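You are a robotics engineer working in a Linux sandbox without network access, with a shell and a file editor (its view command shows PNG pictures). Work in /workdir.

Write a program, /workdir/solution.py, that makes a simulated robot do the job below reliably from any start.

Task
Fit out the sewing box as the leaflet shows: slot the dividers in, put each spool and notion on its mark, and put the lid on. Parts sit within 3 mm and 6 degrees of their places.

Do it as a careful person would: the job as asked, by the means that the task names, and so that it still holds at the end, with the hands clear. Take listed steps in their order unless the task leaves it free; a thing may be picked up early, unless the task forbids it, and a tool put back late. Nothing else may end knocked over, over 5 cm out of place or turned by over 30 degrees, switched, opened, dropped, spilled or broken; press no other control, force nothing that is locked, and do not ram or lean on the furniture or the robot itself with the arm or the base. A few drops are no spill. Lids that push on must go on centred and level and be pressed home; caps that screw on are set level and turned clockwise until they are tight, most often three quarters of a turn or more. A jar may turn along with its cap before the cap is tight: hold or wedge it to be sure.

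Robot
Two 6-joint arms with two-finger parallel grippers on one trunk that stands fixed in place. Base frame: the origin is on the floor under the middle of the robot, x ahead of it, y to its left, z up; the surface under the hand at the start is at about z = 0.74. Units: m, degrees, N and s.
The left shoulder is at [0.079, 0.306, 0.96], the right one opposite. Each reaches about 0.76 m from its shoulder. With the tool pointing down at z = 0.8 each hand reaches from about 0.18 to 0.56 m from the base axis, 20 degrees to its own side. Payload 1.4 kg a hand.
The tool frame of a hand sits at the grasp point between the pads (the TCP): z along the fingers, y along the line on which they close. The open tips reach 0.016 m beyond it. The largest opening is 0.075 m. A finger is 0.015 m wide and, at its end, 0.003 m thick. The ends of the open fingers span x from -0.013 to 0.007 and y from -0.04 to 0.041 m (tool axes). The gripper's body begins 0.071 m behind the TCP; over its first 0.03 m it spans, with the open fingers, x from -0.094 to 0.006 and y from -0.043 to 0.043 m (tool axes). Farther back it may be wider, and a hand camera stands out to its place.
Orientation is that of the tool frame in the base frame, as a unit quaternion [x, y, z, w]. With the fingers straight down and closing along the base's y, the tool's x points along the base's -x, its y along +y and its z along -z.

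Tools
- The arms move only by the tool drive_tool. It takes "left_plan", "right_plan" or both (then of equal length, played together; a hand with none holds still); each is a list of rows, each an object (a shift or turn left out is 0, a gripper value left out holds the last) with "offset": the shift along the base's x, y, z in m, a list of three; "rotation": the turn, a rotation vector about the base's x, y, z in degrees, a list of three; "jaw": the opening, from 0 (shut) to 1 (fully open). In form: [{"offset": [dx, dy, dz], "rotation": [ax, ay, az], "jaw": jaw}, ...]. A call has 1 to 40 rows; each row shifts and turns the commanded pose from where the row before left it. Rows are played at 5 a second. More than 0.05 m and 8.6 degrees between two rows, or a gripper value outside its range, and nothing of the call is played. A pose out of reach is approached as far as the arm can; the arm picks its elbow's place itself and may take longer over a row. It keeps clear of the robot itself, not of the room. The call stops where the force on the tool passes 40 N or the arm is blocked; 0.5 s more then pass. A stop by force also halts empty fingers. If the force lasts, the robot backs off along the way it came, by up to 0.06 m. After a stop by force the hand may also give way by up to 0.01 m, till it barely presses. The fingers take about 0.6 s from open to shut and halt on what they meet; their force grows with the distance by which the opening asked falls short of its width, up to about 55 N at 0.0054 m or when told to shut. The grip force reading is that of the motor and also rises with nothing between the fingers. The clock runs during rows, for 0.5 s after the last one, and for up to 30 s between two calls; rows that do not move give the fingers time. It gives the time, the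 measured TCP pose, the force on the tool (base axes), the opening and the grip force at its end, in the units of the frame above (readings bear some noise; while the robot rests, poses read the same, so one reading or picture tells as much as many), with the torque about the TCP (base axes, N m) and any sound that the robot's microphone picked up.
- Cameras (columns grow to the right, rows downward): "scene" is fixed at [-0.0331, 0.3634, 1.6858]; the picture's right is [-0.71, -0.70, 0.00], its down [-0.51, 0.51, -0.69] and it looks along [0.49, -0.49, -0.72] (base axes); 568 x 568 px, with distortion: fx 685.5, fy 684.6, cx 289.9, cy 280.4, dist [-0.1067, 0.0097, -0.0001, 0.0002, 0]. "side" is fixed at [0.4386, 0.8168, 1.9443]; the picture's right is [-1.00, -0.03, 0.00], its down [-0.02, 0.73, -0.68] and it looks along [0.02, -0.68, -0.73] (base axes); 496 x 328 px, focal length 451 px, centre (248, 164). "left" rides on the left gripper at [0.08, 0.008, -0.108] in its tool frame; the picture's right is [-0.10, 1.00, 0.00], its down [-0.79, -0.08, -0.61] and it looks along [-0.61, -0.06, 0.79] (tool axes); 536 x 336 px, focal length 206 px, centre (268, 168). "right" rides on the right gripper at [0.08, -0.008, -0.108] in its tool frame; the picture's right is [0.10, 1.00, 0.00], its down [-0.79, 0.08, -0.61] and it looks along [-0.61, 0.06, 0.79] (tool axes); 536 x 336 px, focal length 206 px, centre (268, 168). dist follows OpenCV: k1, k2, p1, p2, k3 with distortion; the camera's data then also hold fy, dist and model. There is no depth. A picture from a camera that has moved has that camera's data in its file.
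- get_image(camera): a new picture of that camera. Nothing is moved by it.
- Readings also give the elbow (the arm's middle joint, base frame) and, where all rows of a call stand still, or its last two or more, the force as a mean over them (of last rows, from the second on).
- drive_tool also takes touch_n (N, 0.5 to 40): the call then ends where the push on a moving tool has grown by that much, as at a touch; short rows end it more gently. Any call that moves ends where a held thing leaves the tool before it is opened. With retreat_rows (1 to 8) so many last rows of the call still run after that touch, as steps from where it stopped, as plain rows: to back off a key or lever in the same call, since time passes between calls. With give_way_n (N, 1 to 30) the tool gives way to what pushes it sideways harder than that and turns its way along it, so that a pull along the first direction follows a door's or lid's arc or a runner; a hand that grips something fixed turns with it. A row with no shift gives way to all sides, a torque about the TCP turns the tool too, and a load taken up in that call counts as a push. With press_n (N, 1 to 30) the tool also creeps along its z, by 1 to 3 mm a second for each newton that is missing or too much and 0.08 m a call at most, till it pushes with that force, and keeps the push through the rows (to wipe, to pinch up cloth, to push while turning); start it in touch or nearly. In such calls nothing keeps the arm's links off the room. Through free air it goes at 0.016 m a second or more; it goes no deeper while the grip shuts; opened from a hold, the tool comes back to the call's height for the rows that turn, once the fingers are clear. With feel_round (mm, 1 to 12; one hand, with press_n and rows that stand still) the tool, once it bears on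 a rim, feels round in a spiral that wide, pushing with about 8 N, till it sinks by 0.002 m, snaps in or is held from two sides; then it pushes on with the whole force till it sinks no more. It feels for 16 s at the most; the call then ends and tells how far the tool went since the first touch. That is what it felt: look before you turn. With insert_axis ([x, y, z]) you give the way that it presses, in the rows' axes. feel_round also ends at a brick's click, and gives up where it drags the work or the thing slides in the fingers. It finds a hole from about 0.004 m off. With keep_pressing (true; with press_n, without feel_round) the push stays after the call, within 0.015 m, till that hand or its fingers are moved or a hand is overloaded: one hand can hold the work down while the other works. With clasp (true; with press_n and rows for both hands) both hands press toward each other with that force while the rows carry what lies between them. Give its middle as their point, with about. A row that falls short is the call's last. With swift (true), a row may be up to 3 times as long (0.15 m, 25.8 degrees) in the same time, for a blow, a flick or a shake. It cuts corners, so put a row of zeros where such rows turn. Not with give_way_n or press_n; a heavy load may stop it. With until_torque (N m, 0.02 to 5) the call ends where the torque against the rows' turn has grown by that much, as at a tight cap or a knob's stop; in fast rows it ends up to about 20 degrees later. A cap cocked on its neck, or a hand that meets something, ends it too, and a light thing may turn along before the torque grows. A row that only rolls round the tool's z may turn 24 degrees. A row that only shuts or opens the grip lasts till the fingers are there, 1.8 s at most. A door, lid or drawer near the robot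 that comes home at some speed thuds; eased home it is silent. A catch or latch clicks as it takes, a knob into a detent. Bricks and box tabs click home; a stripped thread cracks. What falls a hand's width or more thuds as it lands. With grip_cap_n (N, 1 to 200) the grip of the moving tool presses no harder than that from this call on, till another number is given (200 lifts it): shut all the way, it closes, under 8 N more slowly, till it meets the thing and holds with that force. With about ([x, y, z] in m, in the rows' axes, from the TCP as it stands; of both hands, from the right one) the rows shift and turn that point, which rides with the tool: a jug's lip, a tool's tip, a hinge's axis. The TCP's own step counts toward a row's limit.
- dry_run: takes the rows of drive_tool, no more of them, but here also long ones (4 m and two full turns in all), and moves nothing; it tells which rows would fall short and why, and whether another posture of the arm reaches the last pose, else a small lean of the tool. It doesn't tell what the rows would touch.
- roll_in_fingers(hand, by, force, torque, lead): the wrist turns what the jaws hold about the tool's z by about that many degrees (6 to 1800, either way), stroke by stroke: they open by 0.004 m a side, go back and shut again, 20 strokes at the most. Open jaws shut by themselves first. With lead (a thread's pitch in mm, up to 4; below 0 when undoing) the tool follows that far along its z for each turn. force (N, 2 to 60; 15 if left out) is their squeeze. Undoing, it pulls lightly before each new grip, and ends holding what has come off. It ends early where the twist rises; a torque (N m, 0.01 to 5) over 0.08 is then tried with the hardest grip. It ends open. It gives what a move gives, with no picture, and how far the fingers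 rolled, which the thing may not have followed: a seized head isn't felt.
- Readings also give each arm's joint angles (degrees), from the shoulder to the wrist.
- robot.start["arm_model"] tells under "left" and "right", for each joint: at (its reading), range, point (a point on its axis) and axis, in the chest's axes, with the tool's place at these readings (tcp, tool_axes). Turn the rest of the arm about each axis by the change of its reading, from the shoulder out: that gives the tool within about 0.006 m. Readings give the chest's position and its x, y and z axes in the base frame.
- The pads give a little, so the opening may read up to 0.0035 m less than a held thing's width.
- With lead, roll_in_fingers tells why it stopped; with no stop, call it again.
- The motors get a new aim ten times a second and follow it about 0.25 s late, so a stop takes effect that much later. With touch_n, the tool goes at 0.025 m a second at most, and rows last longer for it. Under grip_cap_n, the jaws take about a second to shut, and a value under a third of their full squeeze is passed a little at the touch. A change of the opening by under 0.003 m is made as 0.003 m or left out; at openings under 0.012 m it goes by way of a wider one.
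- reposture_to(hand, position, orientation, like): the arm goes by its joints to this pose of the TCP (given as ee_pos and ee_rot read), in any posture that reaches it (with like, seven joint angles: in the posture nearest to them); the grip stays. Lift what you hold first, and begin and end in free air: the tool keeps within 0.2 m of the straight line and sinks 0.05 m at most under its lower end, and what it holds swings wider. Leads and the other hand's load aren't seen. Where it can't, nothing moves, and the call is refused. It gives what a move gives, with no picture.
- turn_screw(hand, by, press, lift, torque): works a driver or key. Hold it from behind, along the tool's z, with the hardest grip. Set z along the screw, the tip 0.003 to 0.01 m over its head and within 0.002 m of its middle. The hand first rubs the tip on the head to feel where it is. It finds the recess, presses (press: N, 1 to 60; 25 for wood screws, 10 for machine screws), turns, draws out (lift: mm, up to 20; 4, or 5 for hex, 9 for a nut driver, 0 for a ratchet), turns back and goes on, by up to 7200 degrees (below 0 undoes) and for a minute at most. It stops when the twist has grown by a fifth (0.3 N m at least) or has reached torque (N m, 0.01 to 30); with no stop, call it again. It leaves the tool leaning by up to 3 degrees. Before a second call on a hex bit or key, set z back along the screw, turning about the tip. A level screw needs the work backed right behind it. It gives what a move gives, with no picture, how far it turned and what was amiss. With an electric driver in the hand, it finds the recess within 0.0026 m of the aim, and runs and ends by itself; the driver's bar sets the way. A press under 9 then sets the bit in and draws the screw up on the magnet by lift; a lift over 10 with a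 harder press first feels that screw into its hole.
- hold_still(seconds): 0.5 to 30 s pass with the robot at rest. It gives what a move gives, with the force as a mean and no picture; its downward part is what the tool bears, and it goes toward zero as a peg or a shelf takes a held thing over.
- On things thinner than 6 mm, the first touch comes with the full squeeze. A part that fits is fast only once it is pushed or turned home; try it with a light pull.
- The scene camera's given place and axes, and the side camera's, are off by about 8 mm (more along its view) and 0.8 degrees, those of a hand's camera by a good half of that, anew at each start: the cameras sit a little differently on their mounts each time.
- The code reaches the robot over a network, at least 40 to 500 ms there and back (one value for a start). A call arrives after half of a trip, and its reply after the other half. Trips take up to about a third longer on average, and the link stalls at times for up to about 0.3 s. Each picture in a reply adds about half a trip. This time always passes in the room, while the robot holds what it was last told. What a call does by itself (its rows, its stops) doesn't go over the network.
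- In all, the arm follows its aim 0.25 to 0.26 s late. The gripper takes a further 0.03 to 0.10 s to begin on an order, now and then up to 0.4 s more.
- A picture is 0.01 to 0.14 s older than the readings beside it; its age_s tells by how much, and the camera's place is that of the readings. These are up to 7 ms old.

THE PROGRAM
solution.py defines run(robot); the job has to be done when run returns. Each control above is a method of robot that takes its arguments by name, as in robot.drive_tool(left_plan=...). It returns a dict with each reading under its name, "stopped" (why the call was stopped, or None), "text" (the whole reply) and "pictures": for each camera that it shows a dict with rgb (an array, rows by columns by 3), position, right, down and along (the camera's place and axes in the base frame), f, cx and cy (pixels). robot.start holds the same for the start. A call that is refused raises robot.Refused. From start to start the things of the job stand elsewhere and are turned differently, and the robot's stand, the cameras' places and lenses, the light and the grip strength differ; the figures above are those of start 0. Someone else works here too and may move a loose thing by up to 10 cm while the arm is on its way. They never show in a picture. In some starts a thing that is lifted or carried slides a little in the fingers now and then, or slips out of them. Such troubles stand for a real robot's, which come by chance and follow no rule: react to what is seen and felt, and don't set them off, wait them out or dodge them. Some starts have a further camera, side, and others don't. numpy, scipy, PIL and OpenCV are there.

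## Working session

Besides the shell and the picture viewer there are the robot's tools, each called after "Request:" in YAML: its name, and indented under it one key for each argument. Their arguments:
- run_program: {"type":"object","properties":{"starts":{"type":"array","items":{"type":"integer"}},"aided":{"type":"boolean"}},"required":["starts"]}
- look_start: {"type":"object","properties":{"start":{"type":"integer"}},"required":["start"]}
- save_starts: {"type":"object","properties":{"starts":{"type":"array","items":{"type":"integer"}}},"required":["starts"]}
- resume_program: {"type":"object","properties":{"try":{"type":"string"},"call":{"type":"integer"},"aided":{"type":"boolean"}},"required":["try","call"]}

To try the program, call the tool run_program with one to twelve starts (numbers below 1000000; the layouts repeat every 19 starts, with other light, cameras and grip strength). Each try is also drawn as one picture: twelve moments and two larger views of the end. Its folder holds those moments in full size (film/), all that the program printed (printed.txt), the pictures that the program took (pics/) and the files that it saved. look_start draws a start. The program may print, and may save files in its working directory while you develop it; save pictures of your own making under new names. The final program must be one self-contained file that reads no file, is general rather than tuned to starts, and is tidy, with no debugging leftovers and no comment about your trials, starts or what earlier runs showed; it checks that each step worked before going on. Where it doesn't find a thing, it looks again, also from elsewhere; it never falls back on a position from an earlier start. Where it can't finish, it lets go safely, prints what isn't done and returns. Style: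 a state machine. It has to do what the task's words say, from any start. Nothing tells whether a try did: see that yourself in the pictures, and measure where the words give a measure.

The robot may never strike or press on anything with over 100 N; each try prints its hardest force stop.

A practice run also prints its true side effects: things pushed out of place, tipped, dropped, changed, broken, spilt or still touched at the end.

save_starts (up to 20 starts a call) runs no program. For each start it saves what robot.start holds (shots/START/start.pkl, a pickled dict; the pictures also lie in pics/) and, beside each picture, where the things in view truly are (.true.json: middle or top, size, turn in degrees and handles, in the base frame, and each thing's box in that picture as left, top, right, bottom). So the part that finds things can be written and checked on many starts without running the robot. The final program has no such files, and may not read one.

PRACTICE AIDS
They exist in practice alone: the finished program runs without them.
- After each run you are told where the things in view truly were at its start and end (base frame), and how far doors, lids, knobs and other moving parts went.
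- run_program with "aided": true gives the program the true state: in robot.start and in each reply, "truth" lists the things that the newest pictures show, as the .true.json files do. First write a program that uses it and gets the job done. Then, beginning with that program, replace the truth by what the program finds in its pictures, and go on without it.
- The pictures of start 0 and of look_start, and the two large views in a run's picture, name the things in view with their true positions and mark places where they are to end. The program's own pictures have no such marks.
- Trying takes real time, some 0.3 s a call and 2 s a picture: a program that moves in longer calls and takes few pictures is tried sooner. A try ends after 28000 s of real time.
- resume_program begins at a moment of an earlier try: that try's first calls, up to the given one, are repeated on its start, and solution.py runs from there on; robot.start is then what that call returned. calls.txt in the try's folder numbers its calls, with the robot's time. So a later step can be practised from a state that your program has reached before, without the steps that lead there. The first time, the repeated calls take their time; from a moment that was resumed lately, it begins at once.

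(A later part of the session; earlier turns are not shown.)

```bash
cd /workdir; cat src/s0_geom.py src/s1a_paint.py src/s1_solid.py src/s2_shapes.py
```

```text
"""Fit out the sewing box: dividers, spools, notions and lid.

The two hand cameras are matched against solid models of the things.  One
Kalman filter holds the poses of the things together with the errors of the
arms and of the camera mounts, so every picture also refines the calibration.
Lengths are in millimetres and angles in radians unless a name says otherwise.
"""
import copy
import enum
import itertools
from collections import Counter, namedtuple

import cv2
import numpy as np
from scipy.linalg import block_diag
from scipy.spatial import ConvexHull
from scipy.spatial.transform import Rotation

DEG = np.pi / 180
TABLE = 740.0
UP = np.array([0.0, 0.0, 1.0])


# ---------------------------------------------------------------- geometry

def unit(v):
    return v / (np.linalg.norm(v, axis=-1, keepdims=True) + 1e-12)


def about(axis, angle):
    """Rotation matrix about the x (0), y (1) or z (2) axis."""
    i, j = (axis + 1) % 3, (axis + 2) % 3
    m = np.eye(3)
    m[i, i] = m[j, j] = np.cos(angle)
    m[j, i] = np.sin(angle)
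    m[i, j] = -m[j, i]
    return m


def frame(place=(0, 0, 0), turn=None):
    pose = np.eye(4)
    pose[:3, 3] = place
    if turn is not None:
        pose[:3, :3] = turn
    return pose


def flat(x, y, z, yaw=0.0):
    return frame((x, y, z), about(2, yaw))


def inverse(pose):
    return frame(-pose[:3, :3].T @ pose[:3, 3], pose[:3, :3].T)


def carry(pose, points):
    return points @ pose[:3, :3].T + pose[:3, 3]


def rotation(vector):
    return cv2.Rodrigues(np.asarray(vector, float))[0]


def rotvec(matrix):
    return Rotation.from_matrix(matrix).as_rotvec()


def nudge(step):
    """Pose of a small step: a shift and a rotation vector."""
    return frame(step[:3], rotation(step[3:]))


def shifted(pose, by):
    return frame(by) @ pose


def raised(pose, height):
    return shifted(pose, UP * height)


def between(a, b, share):
    turn = rotation(share * rotvec(b[:3, :3] @ a[:3, :3].T))
    return frame(a[:3, 3] + share * (b[:3, 3] - a[:3, 3]), turn @ a[:3, :3])


def twists(pose):
    """Base-frame twists of the six small steps of a pose along its own axes."""
    axes = pose[:3, :3]
    swing = np.cross(pose[:3, 3], axes.T).T
    return np.block([[axes, swing], [np.zeros((3, 3)), axes]])


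def yaw_of(pose):
    return np.arctan2(pose[1, 0], pose[0, 0])


def lean_of(pose):
    return np.arccos(np.clip(pose[2, 2], -1, 1))


def wrap(angle):
    return (angle + np.pi) % (2 * np.pi) - np.pi


def spread(shift, turn):
    """Covariance of a pose from its deviations in mm and in degrees."""
    return np.diag(np.r_[np.ones(3) * shift, np.ones(3) * turn * DEG] ** 2)


# -------------------------------------------------------------- kinematics

DOWN = np.diag([-1.0, 1.0, -1.0])
UPPER_ARM = 264.0
FOREARM = np.array([245.0, 0.0, 60.0])
WRIST = 74.0
WRIST_TO_TCP = np.array([44.0, 0.0, 166.3])
JOINT_LOW = np.array([-100, -60, 33, -86, -82, -114]) * DEG
JOINT_HIGH = np.array([100, 100, 165, 86, 82, 114]) * DEG


def tool_pose(place, heading, tilt=0.0, roll=0.0):
    """Fingers down, turned to a heading; a positive tilt points them outward."""
    return frame(place, about(2, heading) @ about(1, -tilt) @ about(0, roll) @ DOWN)


def chain(shoulder, q):
    """The tool's pose, and a point on and the axis of each of the six joints."""
    swing = about(2, q[0])
    upper = swing @ about(1, q[1])
    fore = swing @ about(1, q[1] + q[2] - np.pi / 2)
    hand = swing @ about(1, q[1] + q[2] + q[3] - np.pi)
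    rolled = hand @ about(0, -q[4])
    turn = rolled @ about(2, -q[5]) @ DOWN
    root = shoulder + 20 * swing[:, 0]
    elbow = root + UPPER_ARM * upper[:, 2]
    knuckle = elbow + fore @ FOREARM
    wrist = knuckle - WRIST * hand[:, 2]
    points = np.array([shoulder, root, elbow, knuckle, wrist, wrist])
    axes = np.array([UP, swing[:, 1], swing[:, 1], swing[:, 1], -hand[:, 0], -rolled[:, 2]])
    return frame(wrist + turn @ WRIST_TO_TCP, turn), points, axes


def solve_joints(shoulder, pose):
    """Joint angles for a tool pose, or None where the arm is too short."""
    wrist = pose[:3, 3] - pose[:3, :3] @ WRIST_TO_TCP - shoulder
    swing = np.arctan2(wrist[1], wrist[0])
    m = about(2, -swing) @ pose[:3, :3] @ DOWN
    pitch = np.arctan2(m[0, 2], m[2, 2])
    out = np.hypot(wrist[0], wrist[1]) - 20 + WRIST * np.sin(pitch)
    up = wrist[2] + WRIST * np.cos(pitch)
    fore = np.linalg.norm(FOREARM)
    cosine = (out * out + up * up - UPPER_ARM ** 2 - fore ** 2) / (2 * UPPER_ARM * fore)
    if abs(cosine) > 1:
        return None
    bend = np.arccos(cosine)
    lift = np.arctan2(out, up) - np.arctan2(fore * np.sin(bend), UPPER_ARM + fore * cosine)
    elbow = bend + np.arctan2(FOREARM[2], FOREARM[0])
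    return np.array([swing, lift, elbow, pitch - lift - elbow + np.pi,
                     np.arcsin(np.clip(m[1, 2], -1, 1)), -np.arctan2(m[1, 0], m[1, 1])])


# ------------------------------------------------------------------ paints

# A tone is log brightness, log red/green and log blue/green.  Each paint has
# its tone facing up, its tone facing sideways, and the deviations of both.
PALETTE = {
    'table': ((4.95, 0.09, -0.22), (4.40, 0.09, -0.25), (0.28, 0.04, 0.05)),
    'board': ((4.46, -0.33, -0.16), (4.00, -0.30, -0.20), (0.28, 0.05, 0.05)),
    'black': ((4.10, -0.02, -0.02), (3.80, -0.01, -0.04), (0.45, 0.07, 0.08)),
    'walnut': ((4.33, 0.20, -0.27), (3.88, 0.19, -0.32), (0.28, 0.08, 0.08)),
    'liner': ((5.15, -0.01, -0.05), (4.70, 0.00, -0.10), (0.25, 0.04, 0.04)),
    'beech': ((4.93, 0.10, -0.23), (4.35, 0.08, -0.26), (0.28, 0.06, 0.06)),
    'patch': ((4.81, -0.16, -0.02), (4.40, -0.16, -0.06), (0.35, 0.30, 0.10)),
    'hole': ((3.81, 0.17, -0.35), (3.60, 0.17, -0.35), (0.40, 0.08, 0.12)),
    'teal': ((4.65, -0.58, -0.03), (4.31, -0.46, -0.12), (0.27, 0.10, 0.06)),
    'blue': ((4.30, -0.30, 0.50), (4.03, -0.17, 0.31), (0.25, 0.11, 0.12)),
    'pink': ((4.88, 0.37, 0.15), (4.46, 0.33, 0.06), (0.27, 0.07, 0.07)),
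    'yellow': ((4.68, 0.15, -0.92), (4.27, 0.20, -0.86), (0.25, 0.06, 0.15)),
    'purple': ((4.60, 0.22, 0.50), (4.04, 0.21, 0.36), (0.30, 0.10, 0.15)),
    'white': ((5.15, 0.00, -0.04), (4.75, 0.00, -0.13), (0.25, 0.06, 0.07)),
    'brass': ((4.37, 0.20, -0.92), (3.80, 0.03, -1.05), (0.35, 0.18, 0.20)),
    'red': ((4.29, 1.14, 0.08), (3.82, 1.15, 0.00), (0.25, 0.20, 0.10)),
    'green': ((4.51, -0.44, -0.48), (3.94, -0.43, -0.55), (0.28, 0.14, 0.11)),
    'steel': ((4.80, -0.03, -0.02), (4.50, 0.02, -0.18), (0.35, 0.14, 0.08)),
    'tape': ((4.60, 0.13, -1.06), (4.23, 0.13, -1.11), (0.22, 0.06, 0.14)),
}
PAINTS = list(PALETTE)
TONE_UP, TONE_SIDE, TONE_SPREAD = np.array(list(PALETTE.values())).transpose(1, 0, 2)
LOG_TO_TONE = np.array([[1 / 3, 1, 0], [1 / 3, -1, -1], [1 / 3, 0, 1]])
TONE_TO_LOG = np.linalg.inv(LOG_TO_TONE)


def tone(rgb):
    return np.log(rgb + 10.0) @ LOG_TO_TONE


def shade(paint, normal):
    """The tone to expect of a painted surface."""
    return TONE_SIDE[paint] + (TONE_UP - TONE_SIDE)[paint] * np.maximum(normal[..., 2:], -0.3)


def oddness(tones, expected, paint):
    """Squared distance of tones from the expected ones, in deviations."""
    return (((tones - expected) / TONE_SPREAD[paint]) ** 2).sum(-1)


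def likelihood(tones, expected, paint):
    """Log likelihood of tones, with a floor for what no model explains."""
    usual = -3.5 * np.log1p(oddness(tones, expected, paint) / 5) - np.log(TONE_SPREAD[paint]).sum(-1)
    return np.maximum(usual, 0.5)


# ------------------------------------------------------------------ solids

class Solid:
    """A shape made of convex hulls and of cone sections along its z axis.

    A hull is (corners, paint); a cone is (x, y, z0, z1, r0, r1, paint).
    """

    def __init__(self, hulls=(), cones=(), step=4.0):
        self.step = step
        self.paints = np.array([PAINTS.index(part[-1]) for part in [*hulls, *cones]])
        self.cones = np.array([cone[:6] for cone in cones], float).reshape(-1, 6)
        faces, lines = [], []
        for corners, _ in hulls:
            planes, edges = self._faces_and_edges(np.array(corners, float))
            faces.append(planes)
            lines += [self._line(a, b, step) for a, b in edges]
        most = max(map(len, faces), default=1)
        padded = [planes[np.arange(most) % len(planes)] for planes in faces]
        self.planes = np.array(padded).reshape(-1, most, 4).transpose(1, 0, 2)
        for x, y, z0, z1, r0, r1 in self.cones:
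            for z, r in ((z0, r0), (z1, r1)):
                a = np.linspace(0, 2 * np.pi, max(8, int(9 * r / step + 0.37)), endpoint=False)
                lines.append(np.c_[x + r * np.cos(a), y + r * np.sin(a), z + 0 * a,
                                   -np.sin(a), np.cos(a), 0 * a])
        self.edges = np.vstack(lines)
        self.points = self.edges[:, :3]
        self.low, self.high = self.points.min(0), self.points.max(0)
        self.middle = (self.low + self.high) / 2
        self.radius = np.linalg.norm(self.points - self.middle, axis=1).max() + 3

    @staticmethod
    def _faces_and_edges(corners):
        planes = []
        for plane in ConvexHull(corners).equations:
            if all(plane[:3] @ other[:3] < 1 - 1e-6 for other in planes):
                planes.append(plane)
        planes = np.array(planes)
        on = abs(corners @ planes[:, :3].T + planes[:, 3]) < 1e-3
        pairs = itertools.combinations(range(len(corners)), 2)
        return planes, [(corners[i], corners[j]) for i, j in pairs if (on[i] & on[j]).sum() > 1]

    @staticmethod
    def _line(a, b, step):
        count = int(np.linalg.norm(b - a) / step + 0.6137)
        shares = (np.arange(count) + 0.5) / max(count, 1)
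        return np.c_[a + np.outer(shares, b - a), np.tile(unit(b - a), (count, 1))]

    def outline(self, eye):
        """Points and directions of all edges, with the cones' contours from there."""
        lines = [self.edges]
        for x, y, z0, z1, r0, r1 in self.cones[self.cones[:, 3] - self.cones[:, 2] > 1]:
            radius = r0 + (r1 - r0) * (eye[2] - z0) / (z1 - z0)
            half = np.arccos(np.clip(radius / (np.hypot(eye[0] - x, eye[1] - y) + 1e-9), -1, 1))
            for a in np.arctan2(eye[1] - y, eye[0] - x) + np.array([-half, half]):
                out = np.array([np.cos(a), np.sin(a), 0])
                lines.append(self._line(r0 * out + (x, y, z0), r1 * out + (x, y, z1),
                                        self.step / 1.5))
        lines = np.vstack(lines)
        return lines[:, :3], lines[:, 3:]

    def cast(self, eye, rays):
        """Depth, paint and normal where each ray first meets the shape."""
        count = self.planes.shape[1]
        x, y, z0, z1, r0, r1 = self.cones.T[:, :, None]
        dx, dy, dz = rays.T
        with np.errstate(all='ignore'):
            facing = self.planes[..., :3].astype(np.float32) @ rays.T.astype(np.float32)
            gap = (self.planes[..., :3] @ eye + self.planes[..., 3]).astype(np.float32)
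            cross = -gap[..., None] / facing
            enter = np.where(facing < 0, cross, -np.inf)
            first = enter.max(0)
            through = (first > 0) & (first <= np.where(facing < 0, np.inf, cross).min(0))
            slope = (r1 - r0) / (z1 - z0)
            ox, oy, radius = eye[0] - x, eye[1] - y, r0 + slope * (eye[2] - z0)
            a = dx * dx + dy * dy - (slope * dz) ** 2
            b = ox * dx + oy * dy - radius * slope * dz
            side = (-b - np.sqrt(b * b - a * (ox * ox + oy * oy - radius * radius))) / a
            height = eye[2] + side * dz
            side = np.where((side > 0) & (height >= z0) & (height <= z1), side, np.inf)
            cap = (np.where(dz < 0, z1, z0) - eye[2]) / dz
            inside = (ox + cap * dx) ** 2 + (oy + cap * dy) ** 2 <= np.where(dz < 0, r1, r0) ** 2
            cap = np.where((cap > 0) & inside, cap, np.inf)
        depths = np.vstack([np.where(through, first, np.inf), np.minimum(side, cap)])
        part, depth = depths.argmin(0), depths.min(0)
        normal = np.zeros_like(rays)
        k = np.flatnonzero(np.isfinite(depth) & (part < count))
        normal[k] = self.planes[enter[:, part[k], k].argmax(0), part[k], :3]
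        k = np.flatnonzero(np.isfinite(depth) & (part >= count))
        j = part[k] - count
        outward = unit(eye[:2] + rays[k, :2] * depth[k, None] - self.cones[j, :2])
        normal[k] = np.where((cap[j, k] <= side[j, k])[:, None], -np.sign(dz[k, None]) * UP,
                             unit(np.c_[outward, -slope[j]]))
        return depth, self.paints[part], normal

    def distance(self, points):
        """A lower bound of each point's distance from the shape; negative inside."""
        hulls = (self.planes[..., :3] @ points.T + self.planes[..., 3:]).max(0)
        x, y, z0, z1, r0, r1 = self.cones.T[:, :, None]
        px, py, pz = points.T
        radius = r0 + (r1 - r0) * np.clip((pz - z0) / (z1 - z0), 0, 1)
        cones = np.maximum(np.hypot(px - x, py - y) - radius, np.maximum(z0 - pz, pz - z1))
        return np.vstack([hulls, cones]).min(0)


def gap_between(a, pose_a, b, pose_b, most=25.0):
    """Clearance between two placed solids, counted up to `most`."""
    if np.linalg.norm(carry(pose_a, a.middle) - carry(pose_b, b.middle)) > a.radius + b.radius + most:
        return most
    relative = inverse(pose_a) @ pose_b
    for solid, points in ((a, carry(relative, b.points)), (b, carry(inverse(relative), a.points))):
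        points = points[((points > solid.low - most) & (points < solid.high + most)).all(1)]
        if len(points):
            most = min(most, max(solid.distance(points).min(), 0.0))
    return most


def block(xs, ys, zs, paint):
    return list(itertools.product(xs, ys, zs)), paint


def turned(profile, x=0.0, y=0.0):
    """Cone sections from rows of (z0, z1, r0, r1, paint)."""
    return [(x, y, *row) for row in profile]


# ------------------------------------------------------------------ shapes

def finger(side, sections):
    """A piece of a finger whose pad is at y = 0, from rows of (z, back, front, inner, outer)."""
    return Solid([([(x, side * y, z) for z, back, front, *ys in pair
                    for x in (back, front) for y in ys], 'black')
                  for pair in zip(sections, sections[1:])], step=3)


def sewing_box():
    hulls = [block((-105, 105), (-65, 65), (0, FLOOR), 'liner')]
    for s in (-1, 1):
        hulls += [block((-113, 113), (65.1 * s, 73 * s), (0, SHOULDER), 'walnut'),
                  block((105.1 * s, 113 * s), (-65.1, 65.1), (0, SHOULDER), 'walnut'),
                  block((-108.8, 108.8), (65.1 * s, 68.8 * s), (SHOULDER, LIP), 'walnut'),
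                  block((105.1 * s, 108.8 * s), (-65.1, 65.1), (SHOULDER, LIP), 'walnut')]
        for near, far in ((2.65, 6.2), (-2.65, -6.2)):
            hulls.append(block((101.3 * s, 105.1 * s), (near, far), (FLOOR, LIP), 'walnut'))
            hulls += [block((x + near, x + far), (61.2 * s, 65.1 * s), (FLOOR, LIP), 'walnut')
                      for x in (-CROSS_X, CROSS_X)]
    cones = turned([(FLOOR, 23.1, 5.4, 5.4, 'beech'), (23.1, 25.9, 5.4, 3.4, 'beech')],
                   THIMBLE_X, ROW_Y)
    cones += turned([(FLOOR, 25.5, 12.25, 12.25, 'beech'), (25.5, 25.55, 9, 9, 'hole')],
                    NEEDLES_X, ROW_Y)
    for colour, x in PEG_X.items():
        cones += turned([(FLOOR, FLOOR + 0.1, 13.6, 13.6, colour), (FLOOR, 34, 3, 3, 'beech'),
                         (34, 36, 3, 2, 'beech')], x, ROW_Y)
    return Solid(hulls, cones)


def divider(half, notches, notch_z):
    """A slat with bevelled lower corners, of which only `notch_z` is left at the notches."""
    cuts = [-half + 2] + [x + d for x in notches for d in (-2.7, 2.7)] + [half - 2]
    hulls = [block(cuts[k:k + 2], (-2, 2), notch_z if k % 2 else (0, 28), 'beech')
             for k in range(len(cuts) - 1)]
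    for s in (-1, 1):
        end = [(half - 2, 0), (half, 2), (half, 28), (half - 2, 28)]
        hulls.append(([(s * x, y, z) for x, z in end for y in (-2, 2)], 'beech'))
    return Solid(hulls, step=3)


def rack(rows):
    """The holder with dividers in it, given as (half length, place)."""
    return Solid([block((-45, 45), (-65, 65), (0, 13), 'beech')]
                 + [block((-half, half), (y - 2, y + 2), (4, 32), 'beech') for half, y in rows], step=5)


def spool(colour):
    return Solid(cones=turned([(-0.05, 0, 4, 4, 'hole'), (0, 3, 14.4, 14.4, 'beech'),
                               (3, 42, 13.4, 13.4, colour), (42, 45, 14.4, 14.4, 'beech'),
                               (45, 45.05, 4, 4, 'hole')]), step=3)


FLOOR, SHOULDER, LIP = 6.0, 25.5, 33.5
CROSS_X, ROW_Y, THIMBLE_X, NEEDLES_X = 35.7, 34.0, 56.1, 87.1
PEG_X = {'yellow': 16.3, 'pink': -16.3, 'blue': -55.1, 'teal': -87.6}
FINGERS = {side: finger(side, [(16, -6.1, 7, 0, 1.8), (4, -17.2, 7.3, 0, 3.85),
                               (-12.3, -29.1, 7.75, 0.4, 6.5), (-45, -58.5, 8.65, 2.4, 19.5)])
           for side in (-1, 1)}
KNUCKLES = {side: finger(side, [(-45, -59, 9, 2, 20.5), (-52, -66, 9.5, 2, 24.5),
                                (-70, -80, 10, 2, 25)]) for side in (-1, 1)}
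HAND = Solid([block((-94, 10), (-48, 48), (-101, -71), 'black'),
              block((-10, 10), (-45, 45), (-71, -57), 'black'),
              block((-80, -10), (-35, 35), (-250, -101), 'black'),
              block((-10, 70), (-12, 12), (-124, -112), 'black')], step=8)
CAMERA = Solid([block((-13, 13), (-13, 13), (-26, 0), 'black')], step=6)
HAND_CORNERS = np.array([(x, y, z) for side in (-1, 1) for x, y, z in (
    (7, 40 * side, 16), (-7, 40 * side, 16), (-94, 48 * side, -71), (70, 24 * side, -94),
    (100, 24 * side, -112))])
TRUNK = Solid([block((-150, 175), (-500, 500), (TABLE, 862), 'black'),
               block((-150, 125), (-400, 400), (862, 1300), 'black')], step=200)
BOX_SPACE = Solid([block((-113, 113), (-73, 73), (0, 36), 'walnut')], step=8)
BOARD = Solid([block((-155, 155), (-400, 400), (0, 7.9), 'beech'),
               block((-155, 155), (-400, 400), (7.9, 8), 'board')], step=10)
BOX = sewing_box()
RACK_ROWS = ((104.5, -42), (64.5, 0), (64.5, 42))
RACK, FULL_RACK = rack(()), rack(RACK_ROWS)
LID = Solid([block((-113, 113), (-73, 73), (0, 34.9), 'walnut'),
             block((-100.2, 100.2), (-60.2, 60.2), (34.9, 35), 'patch')],
            turned([(35, 45, 7.7, 7.7, 'brass'), (45, 56, 11.7, 11.7, 'brass')]), step=5)
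LONG_DIVIDER = divider(104.5, (-CROSS_X, CROSS_X), (0, 13.6))
SHORT_DIVIDER = divider(64.5, (0,), (14.6, 28))
NEEDLE_CASE = Solid(cones=turned([(0, 20.8, 7.5, 7.5, 'purple'), (20.8, 32, 8.2, 8.2, 'white'),
                                  (32, 46.4, 8.2, 8.2, 'purple')]), step=2.5)
THIMBLE = Solid(cones=turned([(0, 20.8, 9.2, 7.4, 'brass'), (20.8, 23.3, 7.4, 6, 'brass')]), step=2.5)
TIN = Solid(cones=turned([(0, 33.4, 18.4, 18.4, 'green'), (33.4, 42.9, 19.5, 19.5, 'steel'),
                          (42.9, 42.95, 16.4, 16.4, 'green')]), step=3)
TAPE = Solid(cones=turned([(0, 18.4, 18.7, 18.7, 'tape')]), step=3)
CUSHION = Solid(cones=turned([(0, 17.5, 22.4, 22.4, 'beech'), (17.5, 24, 21.3, 23.2, 'red'),
                              (24, 28, 23.2, 22.8, 'red'), (28, 34, 22.8, 20.7, 'red'),
                              (34, 39, 20.7, 16.3, 'red'), (39, 42, 16.3, 4, 'red')]), step=3)
```

```bash
cd /workdir; cat src/s3_model.py src/s4_vision.py
```

```text
# ----------------------------------------------------- what the robot believes

class Belief:
    """The joint covariance of the errors of everything that is estimated."""

    def __init__(self):
        self.cov = np.zeros((0, 0))
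        self.members = []

    def enrol(self, member, cov):
        self.members.append(member)
        self.cov = block_diag(self.cov, cov)
        return slice(len(self.cov) - len(cov), len(self.cov))

    def reset(self, slot, cov):
        self.cov[slot, :] = self.cov[:, slot] = 0
        self.cov[slot, slot] = cov

    def loosen(self, slot, cov):
        self.cov[slot, slot] += cov

    def correct(self, step):
        for member in self.members:
            member.correct(step[member.slot])

    def snapshot(self):
        return self.cov.copy(), [dict(vars(member)) for member in self.members]

    def restore(self, snapshot):
        self.cov = snapshot[0].copy()
        for member, state in zip(self.members, snapshot[1]):
            vars(member).update(state)


class Arm:
    """An arm's readings, its last command and its calibration.

    The true joint angles are the read ones plus offsets, plus sag under
    gravity, plus a play that changes as the joints move.  The shoulder's
    place and lean and the links' lengths have small errors, too.
    """

    PLAY = np.array([0.14, 0.06, 0.06, 0.1, 0.12, 0.12]) * DEG
    # Offsets (6), sag (4), play (6), shoulder's place (3) and lean (2), lengths (3).
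    USUAL = np.r_[np.zeros(6), np.array([0.6, -0.1, 0.35, 2.1]) * DEG, np.zeros(6),
                  -1, 0, -1.8, 0, -0.9 * DEG, -1.4, -0.85, -0.85]
    DOUBT = np.r_[np.array([0.7, 0.3, 0.3, 3.8, 1.8, 3, 0.15, 0.15, 0.15, 0.4]) * DEG, PLAY,
                  2, 2, 2.5, 0.2 * DEG, 0.4 * DEG, 2, 2, 2]

    def __init__(self, name, belief, start):
        self.name, self.belief = name, belief
        self.side = 1 if name == 'left' else -1
        self.shoulder = np.array([60.0, 300.0 * self.side, 960.0])
        self.errors = self.USUAL
        picture = start['pictures'][name]
        axes = np.array([picture['right'], picture['down'], picture['along']]).T
        axes = Rotation.from_matrix(self.pose_read(start)[:3, :3].T @ axes).as_matrix()
        self.mount = frame((80, 8 * self.side, -108), axes)
        # The offsets turn the tool but leave its place right in the middle of its range.
        middle = tool_pose((450, 290 * self.side, 940), 0)
        _, points, axes = chain(self.shoulder, solve_joints(self.shoulder, middle))
        root = np.diag(self.DOUBT)
        root[16:19, :6] = 0.9 * np.cross(axes, points - middle[:3, 3]).T * self.DOUBT[:6]
        self.slot = belief.enrol(self, block_diag(root @ root.T, spread((3.3, 3.3, 6.5), 0.35)))
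        self.play = slice(self.slot.start + 10, self.slot.start + 16)
        self.mount_slot = slice(self.slot.stop - 6, self.slot.stop)
        self.home = tool_pose((280, 380 * self.side, 950), 0, 8 * DEG)
        self.held = None
        self.sag = np.zeros(6)
        self.aim = self.pose_read(start)
        self.joints = solve_joints(self.shoulder, self.aim)
        self.read(start)

    def pose_read(self, reply):
        return frame(1000 * np.array(reply[self.name + '_ee_pos']),
                     Rotation.from_quat(reply[self.name + '_ee_rot']).as_matrix())

    def read(self, reply):
        """Take over new readings; the play is forgotten as far as the joints moved."""
        joints = solve_joints(self.shoulder, self.pose_read(reply))
        joints = self.joints if joints is None else joints
        moved = abs(joints - self.joints)
        keep = np.exp(-moved.max() / (20 * DEG) - np.minimum(moved / (2 * DEG), 0.25))
        cov = self.belief.cov
        cov[self.play, :] *= keep[:, None]
        cov[:, self.play] *= keep
        self.belief.loosen(self.play, np.diag((1 - keep ** 2) * self.PLAY ** 2))
        self.errors = self.errors * np.r_[np.ones(10), keep, np.ones(8)]
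        self.joints = joints
        self.width = 1000 * reply[self.name + '_grip_width']
        self.force = np.array(reply[self.name + '_force'])

    def correct(self, step):
        self.errors = self.errors + step[:-6]
        self.mount = self.mount @ nudge(step[-6:])

    def bending(self, joints):
        """Matrices that turn the errors into joint angles and into a twist of the arm."""
        tool, points, axes = chain(self.shoulder, joints)
        weight = carry(tool, np.array([-40.0, 0.0, -130.0])) - points
        levers = (axes[:, 1] * weight[:, 0] - axes[:, 0] * weight[:, 1])[1:5] / (400, 250, 100, 100)
        angles = np.hstack([np.eye(6), np.eye(6)[:, 1:5] * levers, np.eye(6), np.zeros((6, 8))])
        twist = np.zeros((6, 24))
        twist[:5, 16:21] = np.eye(5)
        x, y, z = self.shoulder
        twist[:3, 19:21] = (0, -z), (z, 0), (-y, x)
        twist[:3, 21:] = unit(points[2:5] - points[1:4]).T
        return angles, twist

    def pose(self, joints=None):
        """The true pose of the tool."""
        joints = self.joints if joints is None else joints
        angles, twist = self.bending(joints)
        return nudge(twist @ self.errors) @ chain(self.shoulder, joints + angles @ self.errors)[0]

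    def tool_twists(self, joints):
        """Base-frame twists of the tool per error in the belief."""
        angles, twist = self.bending(joints)
        _, points, axes = chain(self.shoulder, joints + angles @ self.errors)
        out = np.zeros((6, len(self.belief.cov)))
        out[:, self.slot][:, :-6] = np.c_[np.cross(points, axes), axes].T @ angles + twist
        return out

    def joints_for(self, pose, rounds=3):
        """The readings at which the tool truly has this pose, or None."""
        angles, twist = self.bending(self.joints)
        for left in range(rounds, 0, -1):
            true = solve_joints(self.shoulder, inverse(nudge(twist @ self.errors)) @ pose)
            if true is None:
                return None
            joints = true - angles @ self.errors
            if left > 1:
                angles, twist = self.bending(joints)
        return joints

    def strain(self, pose):
        """How awkward a pose is: 0 for an easy one, infinite beyond the joints' limits."""
        joints = self.joints_for(pose, 2) if pose[1, 3] * self.side > -200 else None
        if joints is None:
            return np.inf
        slack = min((joints - JOINT_LOW).min(), (JOINT_HIGH - joints).min())
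        if slack < 2 * DEG:
            return np.inf
        return 1.5 * max(0, 1 - slack / (20 * DEG)) ** 2 + 0.12 * joints[4:] @ joints[4:]

    def gripper(self, tool, width):
        """The placed solids of the hand."""
        jaws = [(solids[side], tool @ frame((0, side * width / 2, 0)))
                for solids in (FINGERS, KNUCKLES) for side in (-1, 1)]
        return jaws + [(HAND, tool), (CAMERA, tool @ self.mount)]


class Thing:
    """A rigid thing; its pose is in the base frame, or in that of what holds it."""

    def __init__(self, name, solid, belief, paints='', rests=()):
        self.name, self.solid, self.belief = name, solid, belief
        self.paints, self.rests = paints, rests
        self.local = None
        self.holder = None
        self.slot = belief.enrol(self, spread(1, 1))

    def correct(self, step):
        if self.local is not None:
            self.local = self.local @ nudge(step)

    def pose(self):
        return self.local if self.holder is None else self.holder.pose() @ self.local

    def centre(self):
        return carry(self.pose(), self.solid.middle)

    def doubt(self, shift, turn):
        """A covariance from deviations along the axes of the base or of the holder."""
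        axes = block_diag(self.local[:3, :3], self.local[:3, :3])
        return axes.T @ spread(shift, turn) @ axes

    def put(self, pose, shift, turn, holder=None):
        self.holder = holder
        self.local = pose if holder is None else inverse(holder.pose()) @ pose
        self.belief.reset(self.slot, self.doubt(shift, turn))

    def loosen(self, shift, turn):
        self.belief.loosen(self.slot, self.doubt(shift, turn))


# ------------------------------------------------------------------ seeing

# How much darker or lighter than expected one side of an edge may be, and the trust in that.
SHADOWS = {0: 1.0, -0.35: 0.8, 0.35: 0.8, -0.7: 0.6, 0.7: 0.6}


class View:
    """One picture from a hand camera, with the arms' readings beside it."""

    def __init__(self, picture, arm, arms):
        self.arm = arm
        self.postures = {a: (a.joints, a.width) for a in arms}
        self.rgb = picture['rgb'].astype(np.float32)
        self.linear = (self.rgb / 255) ** 2.2
        self.focal = picture['f']
        self.centre = np.array([picture['cx'], picture['cy']]) - 0.5
        self.size = np.array(self.rgb.shape[1::-1])
        self.wobble = np.zeros(6)
        self.cast = None
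        self.stage([])

    def stage(self, things):
        """Place the camera, the hands and the things as they are now believed to be."""
        self.tools = {arm: arm.pose(joints) for arm, (joints, _) in self.postures.items()}
        self.pose = self.tools[self.arm] @ self.arm.mount @ nudge(self.wobble)
        self.placed = {thing: (thing.solid, self.pose_of(thing)) for thing in things}
        self.backdrop = None
        for arm, (_, width) in self.postures.items():
            parts = arm.gripper(self.tools[arm], width)
            for k, part in enumerate(parts[:-1] if arm is self.arm else parts):
                self.placed[arm, k] = part

    def pose_of(self, thing):
        if thing is None or thing in self.tools:
            return self.tools.get(thing, np.eye(4))
        return self.pose_of(thing.holder) @ thing.local

    def project(self, points):
        local = carry(inverse(self.pose), points)
        return local[:, :2] / np.maximum(local[:, 2:], 1.0) * self.focal + self.centre

    def within(self, pixels, margin=3):
        return ((pixels > margin) & (pixels < self.size - 1 - margin)).all(1)

    def rays(self, pixels):
        return unit(np.c_[(pixels - self.centre) / self.focal, np.ones(len(pixels))]) \
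            @ self.pose[:3, :3].T

    def on_level(self, pixels, height):
        rays, eye = self.rays(pixels), self.pose[:3, 3]
        return eye + rays * (height - eye[2]) / np.minimum(rays[:, 2:], -1e-3)

    def trace(self, rays, placed=None):
        """Depth, paint and normal of what the models put along each ray."""
        eye = self.pose[:3, 3]
        depth = np.minimum((TABLE - eye[2]) / np.minimum(rays[:, 2], -1e-6), 3000.0)
        paint = np.zeros(len(rays), int)
        normal = np.tile(UP, (len(rays), 1))
        for solid, pose in self.placed.values() if placed is None else placed:
            middle = carry(pose, solid.middle) - eye
            k = np.flatnonzero(middle @ middle - np.maximum(rays @ middle, 0) ** 2
                               < solid.radius ** 2)
            if len(k):
                d, p, n = solid.cast(carry(inverse(pose), eye), rays[k] @ pose[:3, :3])
                nearer = d < depth[k]
                k = k[nearer]
                depth[k], paint[k], normal[k] = d[nearer], p[nearer], n[nearer] @ pose[:3, :3].T
        return depth, paint, normal

    def grid(self, step):
        return np.mgrid[step // 2:self.size[0]:step, step // 2:self.size[1]:step].reshape(2, -1).T

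    def balance(self):
        """Estimate the picture's exposure and colour cast from the large surfaces."""
        pixels = self.grid(12)
        rays = self.rays(pixels)
        depth, paint, normal = self.trace(rays)
        x, y, _ = (self.pose[:3, 3] + rays * depth[:, None]).T
        known = np.isin(paint, [PAINTS.index(p) for p in ('table', 'board', 'liner', 'patch')])
        known &= (normal[:, 2] > 0.9) & (x > 190) & (x < 700) & (y > -650) & (y < 380)
        casts = (tone(self.rgb[pixels[:, 1], pixels[:, 0]]) - TONE_UP[paint])[known]
        casts = casts[np.hypot(casts[:, 1], casts[:, 2]) < 0.35]
        self.cast = np.median(casts, 0) if len(casts) > 15 else np.zeros(3)

    def gain(self, points, expected, paint, margin):
        """How much better than the staged models surfaces at these points explain the picture.

        Gives the log likelihood ratios, and which points are in view and no
        more than `margin` behind what is staged.
        """
        if self.backdrop is None:
            pixels = self.grid(2)
            depth, behind, normal = self.trace(self.rays(pixels))
            tones = tone(cv2.blur(self.rgb, (3, 3))[pixels[:, 1], pixels[:, 0]]) - self.cast
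            self.backdrop = depth, tones, likelihood(tones, shade(behind, normal), behind)
        depth, tones, known = self.backdrop
        pixels = self.project(points.reshape(-1, 3))
        seen = self.within(pixels, 0).reshape(points.shape[:-1])
        index = np.where(seen, (((pixels / 2).astype(int)) @ (self.size[1] // 2, 1)).reshape(seen.shape), 0)
        seen &= np.linalg.norm(points - self.pose[:3, 3], axis=-1) < depth[index] + margin
        return seen * (likelihood(tones[index], expected, paint) - known[index]), seen

    def template(self, solid, pose, count):
        """Evenly spread points on what would show of a solid, with their tones and paints."""
        eye, middle = self.pose[:3, 3], carry(pose, solid.middle)
        plane = np.linalg.svd([middle - eye])[2][1:]
        grid = np.mgrid[-count:count + 1, -count:count + 1].reshape(2, -1).T
        rays = unit(middle - eye + grid @ plane * 1.1 * solid.radius / count)
        depth, paint, normal = solid.cast(carry(inverse(pose), eye), rays @ pose[:3, :3])
        k = np.isfinite(depth)
        return eye + rays[k] * depth[k, None], shade(paint[k], normal[k] @ pose[:3, :3].T), paint[k]

    def edges(self, key):
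        """Those points on a placed solid's edges that should show as clean steps."""
        solid, pose = self.placed[key]
        eye = self.pose[:3, 3]
        local, along = solid.outline(carry(inverse(pose), eye))
        points = carry(pose, local)
        pixels = self.project(points)
        k = np.flatnonzero(self.within(pixels) & ((points - eye) @ self.pose[:3, 2] > 15))
        far = np.linalg.norm(points[k] - eye, axis=1)
        k = k[self.trace((points[k] - eye) / far[:, None])[0] > far - 1.2]
        tangent = (self.project(points[k] + 0.1 * along[k] @ pose[:3, :3].T) - pixels[k]) * 10
        across = unit(tangent)[:, ::-1] * (-1, 1)
        beside = pixels[k] + np.array([-1.8, -0.3, 0.3, 1.8])[:, None, None] * across
        depth, paint, normal = self.trace(self.rays(beside.reshape(-1, 2)))
        tones = shade(paint, normal).reshape(4, -1, 3)
        logs = tones @ TONE_TO_LOG
        steps = np.linalg.norm(np.diff(logs, axis=0), axis=2)
        clean = (steps[1] > 0.18) & (np.maximum(steps[0], steps[2]) < 0.45 * steps[1])
        depth, paint = depth.reshape(4, -1)[1:3], paint.reshape(4, -1)[1:3]
        clean &= (paint[0] != paint[1]) | (normal.reshape(4, -1, 3)[1:3].prod(0).sum(1) < 0.6)
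        own = depth < np.linalg.norm(points[k] - eye, axis=1) + 6
        own &= (paint != 0) | (paint[::-1] == 0)
        share = np.minimum(np.linalg.norm(tangent, axis=1) * solid.step / 4, 1)
        share *= np.where((paint[0] == paint[1]) & own.all(0), 0.4, 1)
        found = dict(index=k, local=local[k], pixel=pixels[k], across=across, paint=paint.T,
                     tone=tones[1:3].transpose(1, 0, 2), own=own.T, contrast=logs[2] - logs[1],
                     share=share)
        return {name: value[clean] for name, value in found.items()}

    def match(self, edges, reach):
        """Search across each edge point; gives the offsets found and their weights."""
        pitch = max(0.5, reach / 12)
        half = int(round(max(1.0, reach / 5) / pitch))
        count = int(reach / pitch) + half + 1
        offsets = np.arange(-count, count + 1) * pitch
        across = edges['across']
        profile = 0
        for aside in np.array([-1, 0, 1]) * max(0.8, pitch):
            at = (edges['pixel'] + aside * across[:, ::-1] * (1, -1))[:, None] \
                + offsets[:, None] * across[:, None]
            profile = profile + cv2.remap(self.linear, at.astype(np.float32), None,
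                                          cv2.INTER_CUBIC, borderMode=cv2.BORDER_REPLICATE) / 3
        total = np.cumsum(np.pad(np.maximum(profile, 1e-4), ((0, 0), (1, 0), (0, 0))), axis=1)
        means = (total[:, half:] - total[:, :-half]) / half
        before, after = means[:, :-half], means[:, half:]
        offsets = (offsets[half - 1:-half] + offsets[half:len(offsets) - half + 1]) / 2
        wanted = np.linalg.norm(edges['contrast'], axis=1)[:, None]
        tones = [tone(255 * side ** (1 / 2.2)) for side in (before, after)]
        change = (tones[1] - tones[0]) @ TONE_TO_LOG
        contrast = np.max([trust * (change * unit(edges['contrast'] + shadow)[:, None]).sum(2)
                           for shadow, trust in SHADOWS.items()], 0)
        slope = np.linalg.norm((after - before) / (means.mean(1, keepdims=True) + 0.01), axis=2)
        odd = sum(edges['own'][:, s, None]
                  * oddness(tones[s] - self.cast, edges['tone'][:, s, None], edges['paint'][:, s, None])
                  for s in (0, 1)) / np.maximum(edges['own'].sum(1), 1)[:, None]
        likely = 1 / (1 + (odd / (20 if reach > 10 else 50)) ** 2)
        score = np.minimum(contrast, 0.4 * wanted) * likely * np.exp(-0.5 * (offsets / reach) ** 2)
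        peak = (slope[:, 1:-1] >= slope[:, :-2]) & (slope[:, 1:-1] > slope[:, 2:])
        score = np.where(peak, score[:, 1:-1], 0)
        row, best = np.arange(len(score)), score.argmax(1)
        a, b, c = (slope[row, best + k] for k in range(3))
        offset = offsets[best + 1] + pitch / 2 * (a - c) / np.minimum(a - 2 * b + c, -1e-9)
        weight = np.clip((contrast * likely)[row, best + 1] / 0.25, 0, 1) * (score[row, best] > 0.03)
        return np.where(weight > 0, offset, 0), weight


def fit(belief, views, things, keys, reaches, wobble=(0.4, 0.1)):
    """Adjust the belief until the edges of some models lie on those in the pictures.

    `keys` are things, or (arm, number) for fingers; the search across the
    edges narrows through `reaches` (pixels).  Gives per key how many edge
    points should be in view and which share of them is found in place.
    """
    size = len(belief.cov)
    prior = block_diag(np.linalg.inv(belief.cov), *[np.linalg.inv(spread(*wobble))] * len(views))
    total = np.r_[np.zeros(size), np.concatenate([view.wobble for view in views])]
    for reach in reaches:
        matches = []
        for view in views:
            view.stage(things)
            if view.cast is None or reach > 10:
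                view.balance()
            matches.append({})
            for key in keys:
                edges = view.edges(key)
                if len(edges['index']):
                    offset, edges['weight'] = view.match(edges, reach)
                    edges['found'] = edges['pixel'] + offset[:, None] * edges['across']
                    matches[-1][key] = edges
        for _ in range(3):
            info, pull = prior.copy(), prior @ total
            for number, (view, matched) in enumerate(zip(views, matches)):
                view.stage(things)
                moves = {arm: np.pad(arm.tool_twists(joints), ((0, 0), (0, 6 * len(views))))
                         for arm, (joints, _) in view.postures.items()}
                camera = moves[view.arm].copy()
                camera[:, view.arm.mount_slot] = twists(view.pose)
                camera[:, size + 6 * number:size + 6 * number + 6] = twists(view.pose)
                for key, edges in matched.items():
                    pose = view.placed[key][1]
                    move, link = -camera, key[0] if isinstance(key, tuple) else key
                    while isinstance(link, Thing):
                        move[:, link.slot] = twists(view.pose_of(link))
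                        link = link.holder
                    move += moves.get(link, 0)
                    points = carry(pose, edges['local'])
                    seen, across = carry(inverse(view.pose), points), edges['across']
                    edges['miss'] = ((view.project(points) - edges['found']) * across).sum(1)
                    slope = np.c_[across, -(across * seen[:, :2]).sum(1) / seen[:, 2]]
                    slope = (slope * view.focal / seen[:, 2:]) @ view.pose[:3, :3].T
                    slope = np.c_[slope, np.cross(points, slope)]
                    weight = edges['weight'] * edges['share'] / (0.3 + 0.25 * reach) ** 2 \
                        / (1 + (edges['miss'] / (0.3 + 0.3 * reach)) ** 2) ** 2
                    info += move.T @ (slope.T * weight @ slope) @ move
                    pull += move.T @ (slope.T @ (weight * edges['miss']))
            step = -np.linalg.solve(info, pull)
            total += step
            belief.correct(step)
            for view, shake in zip(views, total[size:].reshape(-1, 6)):
                view.wobble = shake.copy()
    cov = np.linalg.inv(info)[:size, :size]
    belief.cov = (cov + cov.T) / 2
    quality = {}
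    for key in keys:
        sets = [matched[key] for matched in matches if key in matched]
        count = sum(edges['share'].sum() for edges in sets)
        good = sum(edges['share'] @ ((edges['weight'] > 0) & (abs(edges['miss']) < 0.8))
                   for edges in sets)
        quality[key] = (count, good / max(count, 1e-9))
    for view, matched in zip(views, matches):
        view.stage(things)
        view.matched = matched
    return quality
```

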